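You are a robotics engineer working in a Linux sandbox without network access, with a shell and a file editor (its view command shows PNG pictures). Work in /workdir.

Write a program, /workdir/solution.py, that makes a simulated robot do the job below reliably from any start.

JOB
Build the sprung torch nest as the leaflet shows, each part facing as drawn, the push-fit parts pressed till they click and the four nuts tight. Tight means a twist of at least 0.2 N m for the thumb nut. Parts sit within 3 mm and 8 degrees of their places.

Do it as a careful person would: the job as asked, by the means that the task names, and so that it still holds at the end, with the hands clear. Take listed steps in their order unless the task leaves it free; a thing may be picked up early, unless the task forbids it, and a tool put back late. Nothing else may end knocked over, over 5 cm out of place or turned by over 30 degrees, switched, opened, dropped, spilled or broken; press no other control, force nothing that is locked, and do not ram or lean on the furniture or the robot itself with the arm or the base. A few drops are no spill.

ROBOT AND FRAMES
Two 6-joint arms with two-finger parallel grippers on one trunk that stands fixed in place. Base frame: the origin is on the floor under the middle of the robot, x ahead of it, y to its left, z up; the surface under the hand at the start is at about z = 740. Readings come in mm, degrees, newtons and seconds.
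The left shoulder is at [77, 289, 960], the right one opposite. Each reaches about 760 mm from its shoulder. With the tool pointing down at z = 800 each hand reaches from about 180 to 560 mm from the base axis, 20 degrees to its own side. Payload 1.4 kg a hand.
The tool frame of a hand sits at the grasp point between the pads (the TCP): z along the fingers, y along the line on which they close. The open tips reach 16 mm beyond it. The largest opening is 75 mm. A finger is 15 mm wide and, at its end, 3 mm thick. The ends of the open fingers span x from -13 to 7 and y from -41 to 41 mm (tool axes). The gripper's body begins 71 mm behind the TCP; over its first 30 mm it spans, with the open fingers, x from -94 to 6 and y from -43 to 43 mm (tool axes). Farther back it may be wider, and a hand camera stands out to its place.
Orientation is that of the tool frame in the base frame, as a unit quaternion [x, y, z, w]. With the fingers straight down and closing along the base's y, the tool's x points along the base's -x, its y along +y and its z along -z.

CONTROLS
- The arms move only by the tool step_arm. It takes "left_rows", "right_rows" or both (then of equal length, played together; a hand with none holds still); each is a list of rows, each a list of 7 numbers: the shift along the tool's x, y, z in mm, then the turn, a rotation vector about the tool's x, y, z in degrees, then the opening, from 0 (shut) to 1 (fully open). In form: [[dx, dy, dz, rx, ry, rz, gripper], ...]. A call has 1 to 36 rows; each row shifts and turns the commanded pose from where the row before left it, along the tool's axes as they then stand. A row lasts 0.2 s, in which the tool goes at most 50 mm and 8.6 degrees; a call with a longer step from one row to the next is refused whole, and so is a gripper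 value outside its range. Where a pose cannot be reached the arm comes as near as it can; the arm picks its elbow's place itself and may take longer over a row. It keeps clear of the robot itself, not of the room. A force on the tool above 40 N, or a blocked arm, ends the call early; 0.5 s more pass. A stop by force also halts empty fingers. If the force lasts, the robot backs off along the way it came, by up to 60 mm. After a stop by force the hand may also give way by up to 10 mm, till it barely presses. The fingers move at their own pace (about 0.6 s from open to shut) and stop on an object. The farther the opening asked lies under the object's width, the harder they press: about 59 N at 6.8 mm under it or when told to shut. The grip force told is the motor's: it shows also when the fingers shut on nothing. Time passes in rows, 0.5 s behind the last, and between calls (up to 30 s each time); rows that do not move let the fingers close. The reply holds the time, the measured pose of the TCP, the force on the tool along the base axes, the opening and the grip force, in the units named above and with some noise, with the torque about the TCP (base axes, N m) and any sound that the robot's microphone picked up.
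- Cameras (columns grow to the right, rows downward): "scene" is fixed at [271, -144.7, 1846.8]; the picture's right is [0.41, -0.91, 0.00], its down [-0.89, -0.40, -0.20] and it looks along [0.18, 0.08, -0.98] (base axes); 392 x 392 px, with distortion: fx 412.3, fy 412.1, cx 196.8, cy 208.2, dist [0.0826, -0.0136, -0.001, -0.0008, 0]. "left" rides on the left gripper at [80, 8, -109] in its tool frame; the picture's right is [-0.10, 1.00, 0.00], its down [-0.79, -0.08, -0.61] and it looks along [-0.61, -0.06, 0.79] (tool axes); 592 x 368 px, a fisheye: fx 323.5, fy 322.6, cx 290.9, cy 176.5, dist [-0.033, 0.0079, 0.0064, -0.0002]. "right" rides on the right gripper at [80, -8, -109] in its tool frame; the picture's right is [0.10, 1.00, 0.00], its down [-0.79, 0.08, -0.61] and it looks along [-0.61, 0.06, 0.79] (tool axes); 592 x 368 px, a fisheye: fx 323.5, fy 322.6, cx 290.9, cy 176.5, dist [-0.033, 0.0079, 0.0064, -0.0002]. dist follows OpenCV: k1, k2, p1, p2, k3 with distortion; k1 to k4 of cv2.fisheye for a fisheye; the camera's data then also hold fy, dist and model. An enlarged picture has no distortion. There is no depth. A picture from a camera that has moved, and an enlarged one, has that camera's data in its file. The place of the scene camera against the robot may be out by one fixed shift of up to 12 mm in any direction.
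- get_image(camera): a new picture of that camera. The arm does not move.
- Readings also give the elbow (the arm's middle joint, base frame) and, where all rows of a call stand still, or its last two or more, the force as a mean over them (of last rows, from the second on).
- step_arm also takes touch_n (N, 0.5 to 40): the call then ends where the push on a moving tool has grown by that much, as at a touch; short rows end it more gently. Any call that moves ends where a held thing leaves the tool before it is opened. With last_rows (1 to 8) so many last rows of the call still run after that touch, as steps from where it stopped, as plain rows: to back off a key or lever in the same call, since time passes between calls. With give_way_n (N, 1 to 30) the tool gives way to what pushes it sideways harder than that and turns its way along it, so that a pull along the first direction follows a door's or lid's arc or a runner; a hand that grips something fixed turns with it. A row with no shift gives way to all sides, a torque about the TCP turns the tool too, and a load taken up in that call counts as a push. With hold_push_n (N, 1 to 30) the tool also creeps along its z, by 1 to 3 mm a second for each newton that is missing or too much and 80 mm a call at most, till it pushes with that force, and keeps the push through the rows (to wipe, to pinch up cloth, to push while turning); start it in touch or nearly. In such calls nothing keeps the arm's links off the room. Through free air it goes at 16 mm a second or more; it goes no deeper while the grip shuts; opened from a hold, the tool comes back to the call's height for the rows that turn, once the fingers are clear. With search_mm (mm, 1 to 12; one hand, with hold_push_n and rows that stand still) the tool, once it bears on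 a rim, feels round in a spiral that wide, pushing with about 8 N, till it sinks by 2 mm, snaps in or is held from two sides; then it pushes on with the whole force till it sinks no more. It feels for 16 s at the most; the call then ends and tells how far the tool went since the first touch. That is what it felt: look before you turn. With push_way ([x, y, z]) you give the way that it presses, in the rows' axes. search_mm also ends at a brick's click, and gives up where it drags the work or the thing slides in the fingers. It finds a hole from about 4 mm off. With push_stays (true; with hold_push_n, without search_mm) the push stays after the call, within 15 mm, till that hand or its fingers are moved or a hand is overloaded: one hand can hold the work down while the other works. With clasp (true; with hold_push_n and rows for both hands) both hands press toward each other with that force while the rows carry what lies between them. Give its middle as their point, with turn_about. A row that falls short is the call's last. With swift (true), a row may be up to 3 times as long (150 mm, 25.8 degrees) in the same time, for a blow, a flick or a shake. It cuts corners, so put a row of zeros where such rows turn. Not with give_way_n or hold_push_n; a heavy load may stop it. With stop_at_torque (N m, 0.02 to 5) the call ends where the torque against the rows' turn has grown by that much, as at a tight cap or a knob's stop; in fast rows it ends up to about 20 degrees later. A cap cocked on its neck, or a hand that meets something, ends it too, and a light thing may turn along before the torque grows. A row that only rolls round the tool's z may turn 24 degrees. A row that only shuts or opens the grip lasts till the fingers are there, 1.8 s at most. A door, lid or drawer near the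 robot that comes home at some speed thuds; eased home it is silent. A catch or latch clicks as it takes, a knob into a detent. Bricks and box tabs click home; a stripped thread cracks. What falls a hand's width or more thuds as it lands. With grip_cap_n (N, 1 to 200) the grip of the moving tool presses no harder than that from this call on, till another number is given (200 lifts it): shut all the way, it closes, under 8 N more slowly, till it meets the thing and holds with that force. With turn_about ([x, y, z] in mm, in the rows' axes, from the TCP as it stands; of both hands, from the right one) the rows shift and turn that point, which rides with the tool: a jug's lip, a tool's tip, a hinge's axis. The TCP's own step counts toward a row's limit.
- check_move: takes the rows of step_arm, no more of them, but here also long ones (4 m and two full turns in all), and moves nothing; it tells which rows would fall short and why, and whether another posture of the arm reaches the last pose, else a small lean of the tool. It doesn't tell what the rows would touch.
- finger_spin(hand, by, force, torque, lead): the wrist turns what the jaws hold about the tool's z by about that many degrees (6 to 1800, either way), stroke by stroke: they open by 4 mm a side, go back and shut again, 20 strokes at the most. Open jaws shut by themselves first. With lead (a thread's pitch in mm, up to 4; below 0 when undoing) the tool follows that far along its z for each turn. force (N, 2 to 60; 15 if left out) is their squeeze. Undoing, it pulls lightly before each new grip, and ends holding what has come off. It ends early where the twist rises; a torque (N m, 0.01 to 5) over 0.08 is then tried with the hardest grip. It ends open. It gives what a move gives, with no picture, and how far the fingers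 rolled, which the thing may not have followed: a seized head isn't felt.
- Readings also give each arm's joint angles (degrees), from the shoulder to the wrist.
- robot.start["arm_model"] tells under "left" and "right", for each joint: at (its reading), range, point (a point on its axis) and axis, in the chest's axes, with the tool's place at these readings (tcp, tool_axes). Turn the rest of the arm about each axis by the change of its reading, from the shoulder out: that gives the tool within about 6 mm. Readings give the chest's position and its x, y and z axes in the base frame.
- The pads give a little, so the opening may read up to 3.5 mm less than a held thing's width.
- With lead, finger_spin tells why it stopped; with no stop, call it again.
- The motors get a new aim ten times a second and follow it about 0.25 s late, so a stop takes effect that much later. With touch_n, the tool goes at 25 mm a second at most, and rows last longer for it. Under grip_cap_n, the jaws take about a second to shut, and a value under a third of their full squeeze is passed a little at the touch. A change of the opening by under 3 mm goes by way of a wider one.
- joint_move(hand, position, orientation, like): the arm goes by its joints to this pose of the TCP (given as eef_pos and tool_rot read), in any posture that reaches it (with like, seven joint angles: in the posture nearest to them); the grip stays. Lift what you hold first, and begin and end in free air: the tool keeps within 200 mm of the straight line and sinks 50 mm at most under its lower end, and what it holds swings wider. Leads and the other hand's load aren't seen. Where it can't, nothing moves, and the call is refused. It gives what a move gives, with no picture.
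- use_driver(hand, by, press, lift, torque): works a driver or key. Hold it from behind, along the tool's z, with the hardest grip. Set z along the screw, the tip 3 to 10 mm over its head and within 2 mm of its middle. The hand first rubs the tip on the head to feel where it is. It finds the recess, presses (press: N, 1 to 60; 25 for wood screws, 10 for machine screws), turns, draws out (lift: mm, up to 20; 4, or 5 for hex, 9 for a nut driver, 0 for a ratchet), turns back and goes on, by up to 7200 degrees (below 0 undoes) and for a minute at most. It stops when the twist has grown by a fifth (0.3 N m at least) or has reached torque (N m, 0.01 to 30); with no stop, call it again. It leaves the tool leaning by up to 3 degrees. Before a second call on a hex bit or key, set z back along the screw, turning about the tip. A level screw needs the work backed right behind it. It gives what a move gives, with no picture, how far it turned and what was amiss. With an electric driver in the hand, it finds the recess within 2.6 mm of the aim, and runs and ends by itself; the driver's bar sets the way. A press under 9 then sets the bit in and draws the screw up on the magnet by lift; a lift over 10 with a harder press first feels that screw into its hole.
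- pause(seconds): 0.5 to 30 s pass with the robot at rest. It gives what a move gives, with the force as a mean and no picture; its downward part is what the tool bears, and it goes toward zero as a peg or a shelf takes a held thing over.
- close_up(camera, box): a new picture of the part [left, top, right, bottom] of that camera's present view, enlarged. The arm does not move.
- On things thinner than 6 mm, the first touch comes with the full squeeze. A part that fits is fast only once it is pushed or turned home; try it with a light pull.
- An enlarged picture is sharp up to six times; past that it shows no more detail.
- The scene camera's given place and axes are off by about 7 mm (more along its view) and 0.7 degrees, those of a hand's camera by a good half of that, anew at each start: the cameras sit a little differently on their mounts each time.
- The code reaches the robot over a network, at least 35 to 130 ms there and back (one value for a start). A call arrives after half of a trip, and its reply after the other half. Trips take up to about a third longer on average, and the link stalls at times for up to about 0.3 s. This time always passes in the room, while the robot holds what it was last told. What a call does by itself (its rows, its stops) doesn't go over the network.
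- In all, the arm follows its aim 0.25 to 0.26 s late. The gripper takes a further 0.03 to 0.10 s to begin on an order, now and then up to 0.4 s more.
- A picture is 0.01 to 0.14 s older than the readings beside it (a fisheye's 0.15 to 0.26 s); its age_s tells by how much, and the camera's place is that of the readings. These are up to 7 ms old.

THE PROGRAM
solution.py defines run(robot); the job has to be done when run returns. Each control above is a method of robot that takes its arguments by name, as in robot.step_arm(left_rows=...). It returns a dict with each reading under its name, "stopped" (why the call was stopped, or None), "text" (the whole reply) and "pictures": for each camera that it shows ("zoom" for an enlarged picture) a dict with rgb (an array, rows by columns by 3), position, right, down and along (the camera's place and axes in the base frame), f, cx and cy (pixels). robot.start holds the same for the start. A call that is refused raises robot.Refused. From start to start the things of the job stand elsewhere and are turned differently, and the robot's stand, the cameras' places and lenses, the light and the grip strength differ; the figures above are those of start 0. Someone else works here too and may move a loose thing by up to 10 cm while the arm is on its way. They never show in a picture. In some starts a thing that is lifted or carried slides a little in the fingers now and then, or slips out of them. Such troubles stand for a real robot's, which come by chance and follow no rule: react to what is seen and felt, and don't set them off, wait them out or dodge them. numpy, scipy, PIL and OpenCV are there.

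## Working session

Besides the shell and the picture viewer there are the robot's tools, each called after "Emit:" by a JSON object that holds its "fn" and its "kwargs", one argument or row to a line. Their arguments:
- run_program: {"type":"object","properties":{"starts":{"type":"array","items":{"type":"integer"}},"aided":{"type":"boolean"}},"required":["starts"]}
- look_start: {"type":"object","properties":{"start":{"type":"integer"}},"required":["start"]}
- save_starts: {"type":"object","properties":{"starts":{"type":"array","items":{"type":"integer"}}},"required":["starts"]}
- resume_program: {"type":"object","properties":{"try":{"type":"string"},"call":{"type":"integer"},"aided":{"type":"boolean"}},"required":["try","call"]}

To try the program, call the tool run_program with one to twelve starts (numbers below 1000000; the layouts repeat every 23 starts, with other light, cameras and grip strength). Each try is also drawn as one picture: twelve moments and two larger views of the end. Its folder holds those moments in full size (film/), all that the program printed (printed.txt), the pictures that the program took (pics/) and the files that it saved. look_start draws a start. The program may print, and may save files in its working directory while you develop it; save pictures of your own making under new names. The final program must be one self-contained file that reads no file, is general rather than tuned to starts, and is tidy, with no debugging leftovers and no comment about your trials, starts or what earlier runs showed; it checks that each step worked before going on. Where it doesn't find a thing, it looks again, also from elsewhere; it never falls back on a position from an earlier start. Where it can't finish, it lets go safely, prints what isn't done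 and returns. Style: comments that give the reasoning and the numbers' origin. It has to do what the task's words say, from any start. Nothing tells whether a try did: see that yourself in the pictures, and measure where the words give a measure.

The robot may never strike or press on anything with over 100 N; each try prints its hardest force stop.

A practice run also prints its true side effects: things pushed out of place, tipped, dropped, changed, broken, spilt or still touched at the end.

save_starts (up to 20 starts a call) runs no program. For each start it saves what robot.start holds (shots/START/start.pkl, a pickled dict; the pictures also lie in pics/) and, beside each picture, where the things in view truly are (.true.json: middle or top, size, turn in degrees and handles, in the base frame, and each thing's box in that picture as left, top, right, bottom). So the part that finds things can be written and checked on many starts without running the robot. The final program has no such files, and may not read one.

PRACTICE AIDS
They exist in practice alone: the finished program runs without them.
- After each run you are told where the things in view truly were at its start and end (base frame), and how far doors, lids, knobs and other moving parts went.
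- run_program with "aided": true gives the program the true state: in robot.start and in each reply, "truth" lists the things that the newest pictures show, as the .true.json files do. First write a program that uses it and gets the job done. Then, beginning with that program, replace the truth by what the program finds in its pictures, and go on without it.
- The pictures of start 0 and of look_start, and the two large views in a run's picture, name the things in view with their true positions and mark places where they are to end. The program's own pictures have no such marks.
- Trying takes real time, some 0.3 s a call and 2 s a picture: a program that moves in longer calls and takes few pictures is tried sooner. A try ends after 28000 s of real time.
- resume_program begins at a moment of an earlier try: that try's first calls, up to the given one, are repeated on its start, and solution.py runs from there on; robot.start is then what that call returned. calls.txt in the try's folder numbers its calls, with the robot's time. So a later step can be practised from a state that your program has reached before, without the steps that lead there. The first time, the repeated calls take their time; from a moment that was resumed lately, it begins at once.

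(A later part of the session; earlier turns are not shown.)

```bash
cd /workdir; cat src/80_work.py src/90_run.py
```

```text
# ---------------------------------------------------------------- picking and fitting

class Fitting:
    """Brings the part in the hand onto its seat. The fits have about half a millimetre of play, less than
    any one move of these arms is good for, so the hand looks, feels for the mouth and looks again."""

    def __init__(self, job, leg):
        self.job, self.arm, self.end, self.kind = job, leg.arm, leg.end, job.held.kind

    def tool_at(self, height):
        return self.job.belief.base() @ shifted(self.end, UP * height) @ inv(self.job.grip)

    def point(self):
        return (self.arm.tool() @ self.job.grip)[:3, 3]

    def offset(self):
        return inv(self.end) @ inv(self.job.belief.base()) @ self.arm.tool() @ self.job.grip

    def miss(self):
        """How far the part is aside from the mouth, clear above it, and askew."""
        off = self.offset()
        return norm(off[:2, 3]), off[2, 3] - self.kind.depth, math.degrees(norm(unturn(off)))

    def look(self, touching=True):
        job, depth = self.job, self.kind.depth
        _, job.grip = job.eyes.sight(self.arm, apply(self.end, [(0, 0, depth), (0, 0, max(0, depth - 20))]), job.held, job.grip, touching)
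        log('  seen', mmdeg(self.offset()), 'clear', round(self.miss()[1], 1), ['snap'] * self.arm.clicked)  #D
        return self.miss()

    def rests(self, clear):
        """The part lies on the mouth, which tells its distance from the camera better than its size does."""
        arm, job = self.arm, self.job
        ray = unit(self.point() - arm.camera()[:3, 3])
        step = (np.clip(clear, -1.0, 0.0) - clear) * ray[2] / (ray[2] ** 2 + 0.1)
        job.grip = inv(arm.tool()) @ shifted(arm.tool() @ job.grip, step * ray)
        log('  rests', round(step, 1))  #D

    def enter(self):
        arm, depth = self.arm, self.kind.depth
        self.job.go(arm, self.tool_at(depth + 12))
        arm.clicked, last, pecks = False, "hover", 0
        for _ in range(18):
            aside, clear, askew = self.look(last != "hover")
            if last != "hover" and (arm.clicked or aside < 6 and clear < -min(5.5, 0.65 * depth)):
                return
            if last == "peck" and (aside < 1.2 and clear < 2 or aside < 4 and clear < -1.2):    # caught in the chamfer, perhaps
                log('  harder')  #D
                arm.follow(arm.line(shifted(arm.tool(), -UP * min(7, depth + clear)), 1.5), force=-7 * UP)
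                last = "push"
                continue
            if last != "hover" and aside < 8 and clear < 7:
                self.rests(clear)
                aside, clear, askew = self.miss()
            if aside > 7 or askew > 2.2 or not -3 < clear < 16:
                if clear < 4:
                    arm.glide(arm.line(shifted(arm.tool(), UP * (7 - clear)), 3))
                arm.glide(arm.line(self.tool_at(depth + 8), 2))
                last = "hover"
            else:
                log('  peck')  #D
                arm.peck(self.point(), (self.tool_at(depth) @ self.job.grip)[:3, 3], (3, 2, 4)[pecks % 3], 4)
                last, pecks = "peck", pecks + 1
        raise Trouble(f"the {self.kind.name} does not go on")

    def lower(self):
        arm = self.arm
        if not arm.clicked:
            arm.follow(arm.line(self.tool_at(-1), 4 if self.kind.depth > 20 else 2), force=-3 * UP)
            log('  down', mmdeg(self.offset()), arm.reply[arm.side + '_wrist_force'], ['snap'] * arm.clicked)  #D

    def lower_plate(self):
        """The bushes' chamfers take up only 1.5 mm, so the holes are centred on the posts before the plate rests."""
        arm, corners = self.arm, np.c_[POSTS, np.zeros(4)]
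        arm.glide(arm.line(self.tool_at(5), 3))
        for _ in range(5):
            self.look()
            worst = np.linalg.norm((apply(self.offset(), corners) - corners)[:, :2], axis=1).max()
            log('  worst %.1f' % worst)  #D
            if worst < 1.1:
                break
            arm.trim(self.tool_at(4), self.point())
        down = np.linalg.solve(arm.rates(self.point())[:, arm.FINE], -UP)
        arm.creep(np.outer(np.linspace(0, self.offset()[2, 3] + 2, 12), down), np.r_[np.zeros(8), np.linspace(0, arm.weight, 4)])

    def press(self, forces):
        arm = self.arm
        for force in forces:
            try:
                if arm.clicked or not arm.press(self.point(), force):
                    return
            except Stopped:             # the jolt as a part goes home can trip the force limit
                log('  jolt')  #D
            log('  pressed', force, mmdeg(self.offset()), arm.reply[arm.side + '_wrist_force'], ['snap'] * arm.clicked)  #D

    def click(self):
        """Presses till the part clicks. If it doesn't, the fingertips may bear on the socket, so they take hold higher."""
        arm, job = self.arm, self.job
        for again in range(3):
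            if again:
                log('  regrip')  #D
                arm.ease()
                part = arm.tool() @ job.grip
                arm.set_opening(arm.width + 1.5 + 2 * Bench.PLAY_RELEASE)
                arm.glide(arm.line(shifted(arm.tool(), UP * 3), 1))
                arm.set_opening(0)
                job.grip = inv(arm.tool()) @ part
            self.press((7, 11, 15, 19, 23))
            if arm.clicked:
                return


class Job:
    # The nut's twist as read in N m. The joints' friction shows as up to 0.23 of it, so 0.5 leaves more than the 0.2 asked.
    # A weak grip slips before that, but not below FIRM.
    TIGHT, FIRM = 0.5, 0.38

    def __init__(self, robot):
        self.robot, self.belief = robot, Belief()
        self.arms = [Arm(robot, side, self.belief) for side in ("left", "right")]
        self.bench = Bench(self.arms, self.belief)
        self.eyes = Eyes(robot, self.arms, self.bench, self.go)
        self.busy = self.arms[0]            # the arm that moved last
        self.held = self.grip = None        # the thing in that hand, and its pose in the tool's frame

    def go(self, arm, goal, opening=None):
        """Takes one hand to goal over the things on the bench, once the other is out of the way."""
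        for other in self.arms:
            if other is not arm and norm(other.tool()[:3, 3] - parking(other.side)[:3, 3]) > 40:
                self.busy = other
                other.glide(self.bench.route(other, parking(other.side), other.opening))
        self.busy, opening = arm, arm.opening if opening is None else opening
        path = self.bench.route(arm, goal, arm.width if self.held else max(opening, arm.width), self.held, self.grip)
        arm.glide(path, opening)

    def approach(self, thing, seat):
        """Looks at a thing from above the grasp that the plan gives, till plan and picture agree."""
        kind, bench = thing.kind, self.bench
        if kind is TUBE and not self.eyes.inspect(thing):
            raise Missing("the tube or its slot is not to be seen")
        for _ in range(4):
            leg = bench.plan(thing, seat)
            arm, before, known = leg.arm, thing.T, thing.looked_at
            log('leg', kind.name, arm.side, 'last' if leg.last else leg.end[:2, 3], describe(arm, thing.T @ leg.grasp), describe(arm, (self.belief.base() if leg.last else np.eye(4)) @ leg.end @ leg.grasp))  #D
            hover = leg.above(thing, bench.HOVER + (0 if known else 8), 8)
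            if arm.miss(hover) > 16:
                self.go(arm, hover, min(arm.FULL, leg.opening + 14))
            # From so near, the tube may have only white walls behind it; it has just been measured anyway.
            if not self.eyes.locate(arm, thing) and kind is not TUBE:
                raise Missing(f"the {kind.name} is not where it was seen")
            moved = inv(before) @ thing.T
            if norm(moved[:3, 3]) < 10 and abs(yaw_of(moved)) < 15 and (known or not kind.faced):
                break
        return leg

    def pick(self, thing, leg):
        arm, kind, goal = leg.arm, thing.kind, leg.above(thing, 0, 0)
        self.busy = arm
        arm.glide(arm.line(leg.above(thing, 12, 7), 8), leg.opening)
        arm.glide(arm.line(goal, 3))
        log('  at grasp', mmdeg(inv(goal) @ arm.tool()), (arm.tool() - goal)[:3, 3])  #D
        if arm.miss(goal) > 2.2:
            arm.glide(arm.line(leg.above(thing, 4, 5), 4))
            arm.glide(arm.line(goal, 1.5))
            log('  at grasp', mmdeg(inv(goal) @ arm.tool()), (arm.tool() - goal)[:3, 3])  #D
        if kind is PLATE:               # its socket's wall is only 6 mm high, so the tips go right down beside it
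            arm.follow(arm.line(shifted(goal, -3 * UP), 1), force=-2 * UP)
            log('  at grasp', mmdeg(inv(goal) @ arm.tool()), (arm.tool() - goal)[:3, 3])  #D
        arm.grasp(leg.width, kind.name)
        self.held, self.grip = thing, inv(arm.tool()) @ thing.T @ pose(yaw=leg.skew)
        self.grip[1, 3] = inv(leg.grasp)[1, 3]          # the pads have centred it
        if kind is PLATE:
            arm.weight, arm.burden = PLATE_WEIGHT, self.grip[:3, 3]
            arm.ease()

    def release(self, T, fitted=False):
        arm, thing, self.held = self.busy, self.held, None
        thing.fitted, thing.T, arm.weight = fitted, T, 0.0
        arm.ease()
        arm.set_opening(arm.FULL if thing.kind is TUBE else arm.width + 1.5 + 2 * self.bench.PLAY_RELEASE)

    def put_down(self, end):
        arm, thing = self.busy, self.held
        self.go(arm, shifted(end @ inv(self.grip), UP * 14))
        grip = self.eyes.in_hand(arm, thing, self.grip)
        self.grip = self.grip if grip is None else grip
        arm.follow(arm.line(shifted(end @ inv(self.grip), -UP * 4), 3), force=-(3 + arm.weight) * UP)
        T = arm.tool() @ self.grip
        log('  put down', mmdeg(inv(end) @ T))  #D
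        self.release(pose(T[:3, 3], yaw=yaw_of(T)))

    def fit(self, leg, seat):
        arm, thing, kind, fitting = leg.arm, self.held, self.held.kind, Fitting(self, leg)
        fitting.enter()
        if kind is PLATE:
            fitting.lower_plate()
        else:
            fitting.lower()
        if kind.clicks:
            fitting.click()
        elif kind is BUSH:              # it pushes the plate into line as it goes in
            fitting.press((7, 11, 14))
        log('  SEATED', kind.name, mmdeg(fitting.offset()), ['snap'] * arm.clicked)  #D
        self.release(seat.copy(), fitted=True)
        arm.glide(arm.line(shifted(arm.tool(), UP * 14), 7), arm.opening + 8)
        self.check(arm, thing)

    def check(self, arm, thing):
        """Makes sure that a part which has just been let go is home. If not, it counts as loose again."""
        kind, seat, clicked = thing.kind, thing.T, arm.clicked
        off = self.eyes.examine(arm, thing)
        if clicked and kind is TUBE:    # its boss doesn't set its facing, as the sockets do for the boxes
            thing.T, thing.fitted = self.bench.where(thing), False
            turned = yaw_of(inv(self.belief.base()) @ thing.T) if self.eyes.inspect(thing) else 0
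            log('  turned', turned)  #D
            if abs(turned) > 6:
                raise Trouble(f"the tube's slot is {turned:.0f} degrees off the front")
            thing.T, thing.fitted = seat, True
        if clicked:
            return
        if off is None:
            self.bench.things.remove(thing)
            raise Missing(f"the {kind.name} is not on its seat")
        # A push fit that looks home without a click is taken out and pressed in once more.
        if off[2, 3] > 2.5 or kind.clicks and not thing.retaken:
            thing.T, thing.fitted, thing.retaken = self.bench.where(thing) @ pose(off[:3, 3]), False, True
            raise Trouble(f"the {kind.name} stands {off[2, 3]:.1f} mm above its seat" + kind.clicks * " and has not clicked")

    def screw(self, nut):
        """Runs a nut down and tightens it. Few posts are in reach of an upright hand, so the wrist's own
        spin won't do: the leaning hand swings round the post instead."""
        arm, tilt, headings = self.bench.plan_strokes(nut)
        opening, span, firm = NUT.widths[0] + 2 * self.bench.PLAY_TURN, headings[0] - headings[-1], 0

        def tools():
            return np.array([self.bench.where(nut) @ grasp(3.5, h, tilt) for h in headings])

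        def twist():
            lever = (arm.tool() - self.bench.where(nut))[:3, 3] / 1000
            return arm.reply[arm.side + "_moment"][2] + np.cross(lever, arm.reply[arm.side + "_wrist_force"])[2]

        def measure():
            off = self.eyes.examine(arm, nut)
            if off is None:
                self.bench.things.remove(nut)
                raise Missing("the thumb nut is not on its post")
            nut.T[2, 3] += off[2, 3]

        log('strokes', arm.side, tilt, headings[0], headings[-1])  #D
        self.go(arm, shifted(tools()[0], UP * 16), opening)
        for stroke in range(int(4500 / span)):          # six turns bring it down
            if stroke % 4 == 0:
                measure()
                arm.glide(arm.line(tools()[0], 3))
            arm.grasp(NUT.widths[0], NUT.name)
            # Within a turn of the bush, the twist is read every 15 degrees.
            path, most, near = arm.joints(tools()), 0.0, nut.T[2, 3] < NUT_HOME + 1.3
            for part in np.array_split(path[1:], len(path) // 2 if near else 1):
                arm.follow(part, force=-2 * UP)
                most = max(most, twist())
                log('  twist %.2f' % twist(), stroke, round(nut.T[2, 3], 1), arm.width, arm.reply[arm.side + '_wrist_force'], arm.reply[arm.side + '_moment'])  #D
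                if most > self.TIGHT:
                    break
            arm.ease()
            arm.set_opening(opening)
            nut.T[2, 3] = max(NUT_HOME, nut.T[2, 3] - PITCH * span / 360)
            firm = firm + 1 if most > self.FIRM else 0
            if most > self.TIGHT or firm == 3:
                break
            arm.glide(arm.joints(tools())[-2::-1])
        else:
            raise Trouble("the thumb nut does not come tight")
        arm.glide(arm.line(shifted(arm.tool(), UP * 16), 8))
        measure()
        if nut.T[2, 3] > NUT_HOME + 1.5:
            raise Trouble("the thumb nut is stiff before it meets its bush")
        nut.tight = True

    def carry(self, thing, seat):
        leg = self.approach(thing, seat)
        self.pick(thing, leg)
        if leg.last:
            self.fit(leg, seat)
        else:
            self.put_down(leg.end)

    def done(self, kind, seat):
        thing = self.bench.seated(kind, seat)
        return thing is not None and (thing.tight or kind is not NUT)

    def install(self, kind, seat):
        """Fits one part, in as many carries as it takes. After any trouble it is taken anew."""
        for _ in range(10):
            thing, loose = self.bench.seated(kind, seat), self.bench.loose(kind)
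            try:
                if thing:
                    self.screw(thing)
                elif loose:
                    self.carry(min(loose, key=lambda t: norm((t.T - self.belief.base() @ seat)[:3, 3])), seat)
                else:
                    raise Missing(f"no {kind.name} is to be seen")
            except Trouble as trouble:
                print(f"Trouble with the {kind.name}: {trouble}")
                if STATE.get('strict'): raise  #D
                self.recover(search=isinstance(trouble, Missing))
            if self.done(kind, seat):
                return
        raise Trouble(f"ten tries did not fit the {kind.name}")

    def clear_hand(self):
        """Empties the busy hand without dropping anything, and lifts it. True if it had lost its part."""
        arm, thing = self.busy, self.held
        arm.ease()
        lost = thing is not None and arm.width < 0.6 * np.nanmin(thing.kind.widths)
        if lost:
            self.bench.things.remove(thing)
            self.held, arm.weight = None, 0.0
        elif thing:
            self.put_down(self.bench.refuge(arm, thing, self.grip))
        elif arm.opening == 0:
            arm.set_opening(arm.width + 1.5 + 2 * self.bench.PLAY_RELEASE)
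        self.go(arm, parking(arm.side))
        return lost

    def recover(self, search):
        for _ in range(3):
            try:
                if self.clear_hand() or search:
                    search = True
                    self.eyes.survey_again()
                return
            except Trouble as trouble:
                print(f"Trouble while clearing up: {trouble}")

    def left_to_do(self):
        return [kind.name for kind in LEAFLET for seat in kind.seats if not self.done(kind, seat)]
# ---------------------------------------------------------------- the job

def run(robot):
    job = Job(robot)
    try:
        job.eyes.survey()
        for kind in LEAFLET:
            for seat in kind.seats:
                job.install(kind, seat)
    except (Trouble, robot.Refused) as trouble:
        print(f"Cannot go on: {trouble}")
    job.recover(search=False)
    left = job.left_to_do()
    print("Not done: " + ", ".join(left) if left else "The nest is built.")
```

```bash
cd /workdir; cat src/70_see.py
```

```text
# ---------------------------------------------------------------- finding things

def likeness(hues, hue):
    """How well colours match a part's, 0 to 1. A colour is given against the bench's as the
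    logarithms of red over green, of blue over green, and of green."""
    red, blue, bright = np.moveaxis(hues, -1, 0)
    if hue is None:                     # white: 0.06 redder than the mint bench, and no darker
        return np.clip((red - 0.02) / 0.025, 0, 1) * np.clip((bright + 0.25) / 0.2, 0, 1) * (red < 0.2) * (blue > -0.08)
    off = np.abs(wrap(np.degrees(np.arctan2(blue, red)) - hue))
    band = 7 if -90 < hue < -60 else 14         # brass and yellow lie only 10 degrees apart
    return np.clip((np.hypot(red, blue) - 0.12) / 0.15, 0, 1) * np.clip(2 - 2 * off / band, 0, 1)


def bareness(hues):
    return np.clip((0.05 - hues[..., 0]) / 0.02, 0, 1) * (np.hypot(hues[..., 0], hues[..., 1]) < 0.1)


def log_colours(view):
    L = np.log(view.rgb + 8)
    return np.dstack([L[..., 0] - L[..., 1], L[..., 2] - L[..., 1], L[..., 1]])


class Shot:
    """A hand camera's whole picture, with the posture in which it was taken."""

    def __init__(self, arm, pic):
        self.arm, self.q, self.view = arm, arm.q.copy(), View(pic)
        self.fingers = gripper_shape(arm.width), inv(arm.mount())
        self.hidden = self.view.silhouette(*self.fingers, 5)

    def camera(self, x=None):
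        return self.arm.tool(self.q, x) @ self.arm.mount(x)

    def read(self, P, image):
        """An image's values where these points of the room show, and which of them do show."""
        Y = apply(inv(self.camera()), P)
        u = self.view.pixel(Y)
        shown = self.view.inside(u) & (Y[..., 2] > 20) & (View.sample(self.hidden.astype(np.uint8), u) == 0)
        return View.sample(image, u), shown

    def shows(self, shape, T):
        """The share of a thing's edges that lie in the picture and not behind the hand."""
        return self.read(apply(T, shape.edges[::20, :3]), self.view.rgb)[1].mean()

    def hues(self):
        """Colours against the bench's, which fills most of the space in front of the robot.
        Brightness is taken against the bench nearby, as lamps and shadows vary it."""
        hues = log_colours(self.view)
        values, shown = self.read(plane(300, 700, -300, 300, 12, 0), hues)
        hues -= np.median(values[shown], 0)
        bare = ((np.hypot(hues[..., 0], hues[..., 1]) < 0.05) & (hues[..., 2] > -0.5)).astype(np.float32)
        hues[..., 2] -= cv2.GaussianBlur(hues[..., 2] * bare, (0, 0), 15) / (cv2.GaussianBlur(bare, (0, 0), 15) + 0.01)
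        return hues

    def search(self, shape, T, span, cover=(), scales=(1,), best=2):
        """The best fit of a large thing that may be far from T."""
        fits, cover = [], [self.fingers] + [(s, inv(self.camera()) @ W) for s, W in cover]
        for scale in scales:
            start = inv(self.camera()) @ T
            start[:3, 3] *= scale
            fits += [refine([self.view], shape, S, [30, 30, 30, 6, 6, 6], cover, 8) for S in slide(self.view, shape, start, span, cover, best)]
        return max(fits, key=lambda f: f.share)


def plane(x0, x1, y0, y1, step, height):
    X, Y = np.meshgrid(np.arange(x0, x1, step), np.arange(y0, y1, step), indexing="ij")
    return np.stack([X, Y, np.full(X.shape, TABLE + height)], -1)


class Map:
    """The bench from above as a set of pictures shows it, as far as the arms reach."""
    CELL = 4.0
    AREA = (200, 840, -540, 440, CELL)

    def __init__(self, shots):
        self.shots, self.grid = shots, plane(*self.AREA, 0)
        self.hues, self.layers = [s.hues() for s in shots], {}

    def hide(self, shape, T):
        """What lies behind a large thing is unknown, not absent."""
        for shot in self.shots:
            shot.hidden |= shot.view.silhouette(shape, inv(shot.camera()) @ T, 2)
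        self.layers = {}

    def layer(self, height, measure):
        """The mean of a measure of colour over the pictures that show each cell; near ones count more."""
        if height not in self.layers:
            P = self.grid + UP * height
            reads = [s.read(P, hues) for s, hues in zip(self.shots, self.hues)]
            self.layers[height] = [(values, shown * 300 ** 2 / ((P - s.camera()[:3, 3]) ** 2).sum(-1))
                                   for s, (values, shown) in zip(self.shots, reads)]
        seen = self.layers[height]
        return (sum(measure(values) * w for values, w in seen) / (sum(w for _, w in seen) + 0.15)).astype(np.float32)

    def mean_over(self, layer, inside):
        """The layer's mean over the region inside(x, y) round each cell."""
        k = np.arange(-38, 39) * self.CELL
        region = inside(*np.meshgrid(k, k, indexing="ij")).astype(np.float32)
        return cv2.filter2D(layer, -1, region / region.sum(), borderType=cv2.BORDER_CONSTANT)

    @staticmethod
    def peaks(score, apart, most):
        tops = np.argwhere(score >= cv2.dilate(score, np.ones((apart, apart))))
        return sorted(map(tuple, tops), key=lambda k: -score[k])[:most]

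    def slabs(self, most):
        """Likely poses of the base and the plate: dark oblongs with bright bench round them."""
        dark = self.layer(8, lambda hues: np.clip(-(hues[..., 2] + 0.35) / 0.15, -1, 1))
        yaws, scores = np.arange(0, 180, 6), []
        for yaw in np.radians(yaws):
            def out(x, y):
                return np.maximum(np.abs(x * math.cos(yaw) + y * math.sin(yaw)) - 105, np.abs(y * math.cos(yaw) - x * math.sin(yaw)) - 50)
            scores.append(self.mean_over(dark, lambda x, y: out(x, y) < 0) - self.mean_over(dark, lambda x, y: np.abs(out(x, y) - 24) < 12))
        scores = np.array(scores)
        return [pose(self.grid[k], yaw=yaws[scores[(slice(None), *k)].argmax()]) for k in self.peaks(scores.max(0), 19, most)]

    def candidates(self, kind):
        """Likely places of a small part, best first: its colour stands there at all its heights,
        has bare bench round it and has the part's outline."""
        r = min(kind.radius, np.nanmin(kind.widths) / 2 + 2)
        inner = r - 7 if kind is RING else 0
        heights = {TUBE: (12, 22, 55, 95), BUSH: (12,), SWITCH: (6, 12)}.get(kind, [z for z in (6, 12, 22) if z < kind.height])
        layers = [self.layer(z, lambda hues: likeness(hues, kind.hue)) for z in heights]
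        score = np.min([self.mean_over(m, lambda x, y: (np.hypot(x, y) >= inner) & (np.hypot(x, y) <= r)) for m in layers], 0)
        alike, bare, known = (self.mean_over(m, lambda x, y: np.abs(np.hypot(x, y) - kind.radius - 16) < 8)
                              for m in (layers[0], self.layer(6, bareness), self.layer(6, lambda hues: 1)))
        score = (score - alike * (1.5 if kind is BUSH else 0.5)) * np.clip((bare / (known + 0.01) - 0.2) / 0.35, 0, 1)
        # Caps and washers of another kit have the springs' colours, but match their outline by 0.64 at most.
        least = {RED: 0.68, BLUE: 0.68, RING: 0.6, TUBE: 0.38, BUSH: 0.48}.get(kind, 0.3)
        found = [(self.overlap(kind, pose(self.grid[k])), k) for k in self.peaks(score, 1 + 2 * int(kind.radius / 3), len(kind.seats) + 4)
                 if score[k] > (0.45 if kind.hue is None else 0.18)]
        log(kind.name, [(round(float(m), 2), round(float(score[k]), 2), self.grid[k][:2]) for m, k in found])  #D
        return [pose(self.grid[k]) for match, k in sorted(found, key=lambda c: -c[0] ** 2 * score[c[1]]) if match > least]

    def overlap(self, kind, T):
        """How well a part's outline matches in the best three pictures that show it: the intersection
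        over the union with its colour or, for the tube, which is as white as the walls, its edges."""
        scores = []
        for shot, hues in zip(self.shots, self.hues):
            S = inv(shot.camera()) @ T
            mask = shot.view.silhouette(kind.shape, S)
            if mask.sum() < 60 or (mask & shot.hidden).sum() > 0.25 * mask.sum():
                continue
            if kind is TUBE:
                near = slide(shot.view, kind.shape, S, 8, [shot.fingers])[0]
                fit = refine([shot.view], kind.shape, near, [8, 8, 2, 1, 1, 0.1], [shot.fingers], 4, S)
                scores.append(fit.share * shot.shows(kind.shape, T))
                continue
            x, y, w, h = cv2.boundingRect(mask.astype(np.uint8))
            window = np.s_[max(0, y - 7):y + h + 7, max(0, x - 7):x + w + 7]
            colour = ((likeness(hues[window], kind.hue) > 0.4) & ~shot.hidden[window]).astype(np.float32)
            common = cv2.matchTemplate(colour, mask[y:y + h, x:x + w].astype(np.float32), cv2.TM_CCORR).max()
            scores.append(common / (mask.sum() + colour.sum() - common))
        return float(np.mean(sorted(scores)[-3:])) if scores else 0.3


class Eyes:
    # Viewpoints for the left hand (place, heading, tilt), mirrored for the right. They stay 190 mm over
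    # the bench and no farther out than the shoulders, as nothing is known yet of walls or tall things.
    TOUR = [((300, 240, 950), 0, 3), ((480, 240, 965), 0, 15), ((430, 170, 930), -45, 25), ((490, 60, 965), -15, 22), ((330, 50, 950), -15, 8)]
    DETOUR = [((275, 110, 930), -15, -8), ((400, 130, 930), 45, 8), ((510, 150, 930), 25, 20), ((515, 240, 930), -15, 14),
              ((420, 270, 935), -30, 0), ((330, 250, 930), -70, 0)]

    def __init__(self, robot, arms, bench, go):
        self.robot, self.arms, self.bench, self.belief, self.go = robot, arms, bench, bench.belief, go
        self.lens = {arm: View(robot.start["pictures"][arm.side]) for arm in arms}

    def shot(self, arm):
        return Shot(arm, arm.listen(self.robot.get_image(camera=arm.side))["pictures"][arm.side])

    def zoom(self, arm, P, margin):
        """An enlarged picture of these points of the room; 100 pixels give the most detail there is."""
        lens = self.lens[arm]
        u = lens.pixel(apply(inv(arm.camera()), P))
        side = int(np.clip(np.ptp(u, axis=0).max() + 2 * margin, 100, lens.size[1]))
        left, top = np.clip((u.min(0) + u.max(0) - side) / 2, 0, lens.size - side).astype(int).tolist()
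        return View(arm.listen(self.robot.close_up(camera=arm.side, box=[left, top, left + side, top + side]))["pictures"]["zoom"])

    def cover(self, arm, skip=None, held=None, grip=None):
        """What may stand in front of a thing, in the camera's frame."""
        C = inv(arm.camera())
        others = [(shape, C @ T) for shape, T in self.bench.standing(held) if shape is not skip[0] or norm(T - skip[1]) > 1e-6]
        others = [(shape, T) for shape, T in others if norm(T[:3, 3]) < norm((C @ skip[1])[:3, 3]) + 130]
        return others + [(gripper_shape(arm.width), inv(arm.mount()))] + ([(held.kind.shape, inv(arm.mount()) @ grip)] if held else [])

    def tour(self, views):
        shots = []
        for arm, side in zip(self.arms, (1, -1)):
            for (x, y, z), heading, tilt in views:
                self.go(arm, pose((x, side * y, z), attitude(side * heading, tilt)), arm.FULL)
                shots.append(self.shot(arm))
        return shots

    def survey(self):
        """Calibrates both arms and finds the kit."""
        for arm in self.arms:
            view, fingers, T = self.lens[arm], gripper_shape(arm.width), inv(arm.mount())
            fits = [refine([view], fingers, S, [5, 5, 5, 0.3, 0.3, 0.3], (), 8, T) for S in slide(view, fingers, T, 35, (), 4)]
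            self.belief.learn(lambda x: inv(arm.mount(x)), max(fits, key=lambda f: f.share))
        shots = self.tour(self.TOUR)
        if not self.calibrate(shots):
            shots += self.tour(self.DETOUR)
            if not self.calibrate(shots):
                raise Trouble("the nest base is not to be seen")
        self.find_front(shots)
        if not self.take_stock(shots):
            self.take_stock(shots + self.tour(self.DETOUR))

    def survey_again(self):
        """Finds the nest and the loose parts anew, after something was not where it had been."""
        shots = self.tour(self.TOUR)
        if not self.find_nest(shots):
            raise Trouble("the nest is not to be seen")
        self.bench.things[:] = [t for t in self.bench.things if t.fitted]
        if not self.take_stock(shots):
            self.take_stock(shots + self.tour(self.DETOUR))

    def find_nest(self, shots):
        """Looks for the nest where it was, then up to 110 mm round about. False if it isn't there."""
        shape, W = self.bench.nest(), self.belief.base()
        shots = sorted(shots, key=lambda s: -s.shows(shape, W))[:2]
        for moves in [(0, 0, 0)], itertools.product((-75, 0, 75), (-75, 0, 75), (-15, 0, 15)):
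            fits = []
            for x, y, yaw in moves:
                B = W @ pose((x, y, 0), yaw=yaw)
                cover = [(t.kind.shape, B @ t.T) for t in self.bench.things if t.fitted and not (t.kind is PLATE and shape is NEST)]
                fits += [(shot, shot.search(shape, B, 45, cover, best=1)) for shot in shots]
            shot, fit = max(fits, key=lambda f: f[1].share * f[0].shows(shape, f[0].camera() @ f[1].T))
            log('nest', round(fit.share, 2), mmdeg(inv(W) @ shot.camera() @ fit.T))  #D
            if fit.share > 0.55:
                self.belief.put_base(shot.camera() @ fit.T, (5, 5, 0.03))
                return True
        return False

    def learn_base(self, shot, fit, gate=40.0):
        return self.belief.learn(lambda x: inv(shot.camera(x)) @ self.belief.base(x), fit, gate)

    def calibrate(self, shots):
        """The base is a known shape on a level bench: each picture of it tells how that arm errs."""
        starts = []
        for arm in self.arms:
            own = [s for s in shots if s.arm is arm]
            tries = [(s, s.search(BASE, T, 40, scales=(0.93, 1, 1.07), best=1)) for T in Map(own).slabs(2)
                     for s in sorted(own, key=lambda s: -s.shows(BASE, T))[:2]]
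            starts.append(max(tries, key=lambda t: t[1].share * t[0].shows(BASE, t[0].camera() @ t[1].T)))
        log('first fits', [f.share for _, f in starts])  #D
        if min(fit.share for _, fit in starts) < 0.6:           # the plate matches the base's edges by 0.45
            return False
        self.belief.put_base(starts[0][0].camera() @ starts[0][1].T, Belief.LOOSE)
        for first, fit in starts:
            if abs(wrap(yaw_of(first.camera() @ fit.T) - yaw_of(self.belief.base()))) > 90:
                fit = first.search(BASE, first.camera() @ fit.T @ pose(yaw=180), 4, best=1)
            self.learn_base(first, fit)
            for shot in sorted((s for s in shots if s.arm is first.arm and s is not first), key=lambda s: -s.shows(BASE, self.belief.base())):
                self.belief.fade(shot.arm, math.inf)
                if shot.shows(BASE, self.belief.base()) > 0.6:
                    fit = shot.search(BASE, self.belief.base(), 25)
                    if fit.share > 0.55:
                        self.learn_base(shot, fit)
                    log('  base', shot.arm.side, round(fit.share, 2), round(self.belief.surprise))  #D
            self.belief.fade(first.arm, math.inf)
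        return True

    def find_front(self, shots):
        """The front is the long side with the white label in its middle."""
        scores = []
        for B in (self.belief.base(), self.belief.base() @ pose(yaw=180)):
            ratios = []
            for shot in shots:
                eye = apply(inv(B), shot.camera()[:3, 3]) - [0, -52, 8]
                values, shown = shot.read(apply(B, [(x, -52, z) for x in np.linspace(-80, 80, 41) for z in (5, 8, 11)]), shot.view.tint[..., 0].copy())
                if -eye[1] > 0.25 * norm(eye) and shown.mean() > 0.9:
                    values = values.reshape(41, 3).max(1)
                    ratios.append(np.median(values[15:26]) / np.median(np.r_[values[:8], values[-8:]]))
            scores.append(max(ratios) if ratios else 1.4)       # a side not seen may well be the one
        log('front', scores)  #D
        if scores[1] > scores[0]:
            self.belief.x[50] += math.pi

    def find_plate(self, chart):
        fits = []
        for T in chart.slabs(3):
            if norm(T[:3, 3] - self.belief.base()[:3, 3]) > 80:
                for shot in sorted(chart.shots, key=lambda s: -s.shows(PLATE.shape, T) / norm(s.camera()[:3, 3] - T[:3, 3]) ** 0.5)[:2]:
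                    fits += [(shot, shot.search(PLATE.shape, T @ pose(yaw=a), 12, best=1)) for a in (0, 180)]
        shot, fit = max(fits, key=lambda f: f[1].share, default=(None, Fit(None)))
        if fit.share < 0.45:
            return []
        W = shot.camera() @ fit.T
        return [pose((*W[:2, 3], TABLE), yaw=yaw_of(W) + (0 if big_boss_side(shot.view, fit.T) > 0 else 180))]

    def take_stock(self, shots):
        """Enters the parts that these pictures show and that aren't known yet. True if none is missing."""
        chart, things = Map(shots), self.bench.things
        for shape, T in self.bench.standing():
            chart.hide(shape, T)
        for kind in (PLATE, TUBE, RING, SENSOR, SWITCH, BUFFER, RED, BLUE, NUT, BUSH):      # large ones hide small ones
            missing = len(kind.seats) - sum(t.kind is kind for t in things)
            for T in [] if not missing else self.find_plate(chart) if kind is PLATE else chart.candidates(kind):
                if missing and self.bench.gaps(T[None, :3, 3] + UP * 12)[0] > 8:
                    things.append(Thing(kind, T))
                    things[-1].looked_at = kind is PLATE
                    missing -= 1
                    if kind.radius > 19:
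                        chart.hide(kind.shape, T)
        self.bench.fence_in()
        log('stock', [(t.kind.name, t.T[:2, 3]) for t in things])  #D
        return len(things) == sum(len(kind.seats) for kind in LEAFLET)

    def locate(self, arm, thing):
        """Measures a loose thing that the hand hovers over. False if it isn't where it should be."""
        kind, C = thing.kind, arm.camera()
        prior, cover = inv(C) @ thing.T, self.cover(arm, (kind.shape, thing.T))
        rough = 1 if not thing.looked_at else 0.5
        if kind is PLATE:
            view = self.shot(arm).view
        else:
            view = self.zoom(arm, apply(thing.T, np.vstack(kind.shape.skins)), 36 * rough)
        span = 32 * rough * view.focal[0] / View.BARE
        starts = []
        for yaw in range(0, 360, 15) if kind in (SWITCH, SENSOR) and not thing.looked_at else (0,):
            for scale in (0.95, 1, 1.05) if kind.round and not thing.looked_at else (1,):
                T = prior @ pose(yaw=yaw)
                T[:3, 3] *= scale
                starts += [(S, score, T) for S, score in slide(view, kind.shape, T, span, cover[-1:], 1, True, 18)]
        slack = [15, 15, 3, 1, 1, 10 if kind in (SWITCH, SENSOR, PLATE) else 0.1]
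        fits = [refine([view], kind.shape, S, slack, cover, 4, pose(prior[:3, 3], T[:3, :3])) for S, _, T in sorted(starts, key=lambda s: -s[1])[:8]]
        fit = max(fits, key=lambda f: f.share)
        if kind in (SWITCH, SENSOR):    # their cases look alike from both ends; the roller or the connector decides
            fit = max(fit, refine([view], kind.shape, fit.T @ pose(yaw=180), slack, cover, 2), key=lambda f: f.share)
        W = C @ fit.T
        log('locate', kind.name, np.array([f.share for f in fits]), W[:3, 3] - thing.T[:3, 3], 'z', round(W[2, 3] - TABLE, 1), 'yaw', round(yaw_of(W)), 'lean', round(lean_of(W), 1))  #D
        show('locate', view, [(kind.shape, fit.T, cover)], dict(kind=kind.name, C=C, prior=prior, T=fit.T, width=arm.width, mount=arm.mount()))  #D
        if fit.share < 0.4:
            return False
        thing.T = pose(W[:3, 3], yaw=yaw_of(W) if kind in (SWITCH, SENSOR, PLATE) else yaw_of(thing.T))
        thing.looked_at = True
        return True

    def inspect(self, tube):
        """Measures the tube from above, where its slot shows whichever way it faces. False if it isn't found."""
        kind, votes, edges = tube.kind, np.zeros(360), tube.kind.shape.edges[:, :3]
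        for arm, T in self.bench.viewpoints(tube.T[:3, 3] + UP * 0.55 * TUBE_TOP)[:4]:
            self.go(arm, T, arm.FULL)
            tube.looked_at = False
            if self.locate(arm, tube):
                view, prior = self.zoom(arm, apply(tube.T, edges[edges[:, 2] > 100]), 10), inv(arm.camera()) @ tube.T
                fits = [refine([view], kind.shape, S, [5, 5, 5, 1, 1, 0.1], (), 1.5) for S in [prior] + slide(view, kind.shape, prior, 24, (), 2)]
                votes += np.roll(notches(view, max(fits, key=lambda f: f.share).T), round(yaw_of(tube.T)))
                best = votes.argmax()
                rival = np.roll(votes, -best)[12:-12].max()
                log('slot', best, round(votes[best], 1), round(rival, 1))  #D
                if votes[best] > 4 + 2.5 * rival:
                    tube.T = pose(tube.T[:3, 3], yaw=best)
                    return True
        return False

    def in_hand(self, arm, thing, grip, views=None, touching=False):
        """Where the held thing sits in the tool's frame; it may have slid between the pads."""
        kind, M = thing.kind, inv(arm.mount())
        views = views or [self.shot(arm).view if kind is PLATE else self.zoom(arm, apply(arm.tool() @ grip, np.vstack(kind.shape.skins)), 12)]
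        cover = [(gripper_shape(arm.width), M)]
        starts, zoom = [M @ grip], views[0].focal[0] / View.BARE
        for scale in (0.97, 1, 1.03):
            starts += slide(views[0], kind.shape, pose(scale * starts[0][:3, 3], starts[0][:3, :3]), 9 * zoom, cover, 2, steps=14)
        # The part stood upright when it was grasped, which tells its turn better than a grazing view does.
        slack = [3, 3, 3, 1, 1, 1] if kind is PLATE else [3, 3, 3, 0.5, 0.5, 0.5]
        fits = [refine(views, kind.shape, S, slack, cover, 2, starts[0]) for S in starts]
        fit = max(fits, key=lambda f: f.share - 0.012 * norm((f.T - starts[0])[:3, 3]))
        # A socket's edges spoil the measure of distance, so the old one stands unless the part has slid.
        ray = unit(starts[0][:3, 3])
        if touching and norm(np.cross(ray, fit.T[:3, 3])) < 1.2:
            fit.T[:3, 3] *= norm(starts[0][:3, 3]) / norm(fit.T[:3, 3])
        log('in hand', kind.name, round(fit.share, 2), mmdeg(inv(grip) @ inv(M) @ fit.T))  #D
        show('hand', views[0], [(kind.shape, fit.T, cover)], dict(kind=kind.name, C=arm.camera(), prior=M @ grip, T=fit.T, width=arm.width, mount=arm.mount()))  #D
        return inv(M) @ fit.T if fit.share > 0.35 else None

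    def sight(self, arm, spot, held=None, grip=None, touching=False):
        """Measures the nest from where the hand is, with a close look at these points of it.
        Gives the pictures and the held thing's pose in the tool's frame."""
        shot, W, shape = self.shot(arm), self.belief.base(), self.bench.nest()
        P = apply(W, spot)
        if held and held.kind is not PLATE:
            skin = np.vstack(held.kind.shape.skins)
            P = np.vstack([P, apply(arm.tool() @ grip, skin[skin[:, 2] < 40])])
        views = [self.zoom(arm, P, 12), shot.view]
        if held:
            grip = self.in_hand(arm, held, grip, views if held.kind.radius > 19 else views[:1], touching)
            if grip is None:
                raise Missing(f"the {held.kind.name} is not as it was between the fingers")
        cover, prior = self.cover(arm, (shape, W), held, grip), inv(arm.camera()) @ W
        starts = [prior] + slide(shot.view, shape, prior, 14, cover, 1)
        fit = max((refine(views[1:], shape, S, [6, 6, 4, 1.5, 1.5, 1.5], cover, 10, prior) for S in starts), key=lambda f: f.share)
        fit = refine(views, shape, fit.T, [6, 6, 4, 1.5, 1.5, 1.5], cover, 1.2, prior)
        log('sight', round(fit.share, 2), mmdeg(inv(prior) @ fit.T))  #D
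        show('sight', views[1], [(shape, fit.T, cover)], dict(T=fit.T)); show('sightz', views[0], [(shape, fit.T, cover)])  #D
        if fit.share < 0.4:
            raise Missing("the nest is not where it was")
        self.belief.loosen(0.3, 0.1)
        self.learn_base(shot, fit, math.inf)
        log('  surprise', round(self.belief.surprise), mmdeg(inv(inv(arm.camera()) @ self.belief.base()) @ fit.T))  #D
        return views, grip

    def examine(self, arm, thing):
        """How far a fitted part is from where it should be, as a pose in its own frame; None if it isn't there."""
        kind = thing.kind
        views, _ = self.sight(arm, apply(thing.T, np.vstack(kind.shape.skins)))
        views = views if kind.radius > 19 else views[:1]
        prior, cover = inv(arm.camera()) @ self.bench.where(thing), self.cover(arm, (kind.shape, self.bench.where(thing)))
        slack = [1.5, 1.5, 3, 1, 1, 1] if kind is PLATE else [0.4, 0.4, 4, 1, 1, 0.1 if kind.round else 2]
        fit = max((refine(views, kind.shape, prior @ pose(UP * z), slack, cover, 2.5, prior) for z in (0, -2, 2, 4, 6.5)), key=lambda f: f.share)
        log('examine', kind.name, round(fit.share, 2), mmdeg(inv(prior) @ fit.T))  #D
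        show('examine', views[0], [(kind.shape, fit.T, cover)], dict(kind=kind.name, C=arm.camera(), prior=prior, T=fit.T, width=arm.width, mount=arm.mount()))  #D
        return inv(prior) @ fit.T if fit.share > 0.4 else None


def big_boss_side(view, T):
    """Positive if the plate's wider boss is at +x of its pose T: only it is bright 19.5 mm from its middle."""
    a = np.linspace(0, 2 * math.pi, 24, endpoint=False)
    ring = np.c_[19.5 * np.cos(a), 19.5 * np.sin(a), np.full(24, 16.5)]
    right, left = (View.sample(view.tint, view.pixel(apply(T, ring + [x, 0, 0])))[:, 0] for x in (52, -52))
    return np.percentile(right, 30) - np.percentile(left, 30)


def notches(view, T):
    """For each whole degree of the tube's turn from its pose T, how well the rim shows the slot there:
    the rim's even colour breaks off and comes back 35 degrees on."""
    a = np.radians(np.arange(360))
    rim = np.mean([View.sample(view.tint, view.pixel(apply(T, np.c_[r * np.sin(a), -r * np.cos(a), np.full(360, TUBE_TOP)])))
                   for r in (18.8, 19.3, 19.8)], 0)
    step = np.linalg.norm(np.roll(rim, -2, 0) - np.roll(rim, 2, 0), axis=1)
    return np.sqrt(np.roll(step, 17) * np.roll(step, -17))
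```

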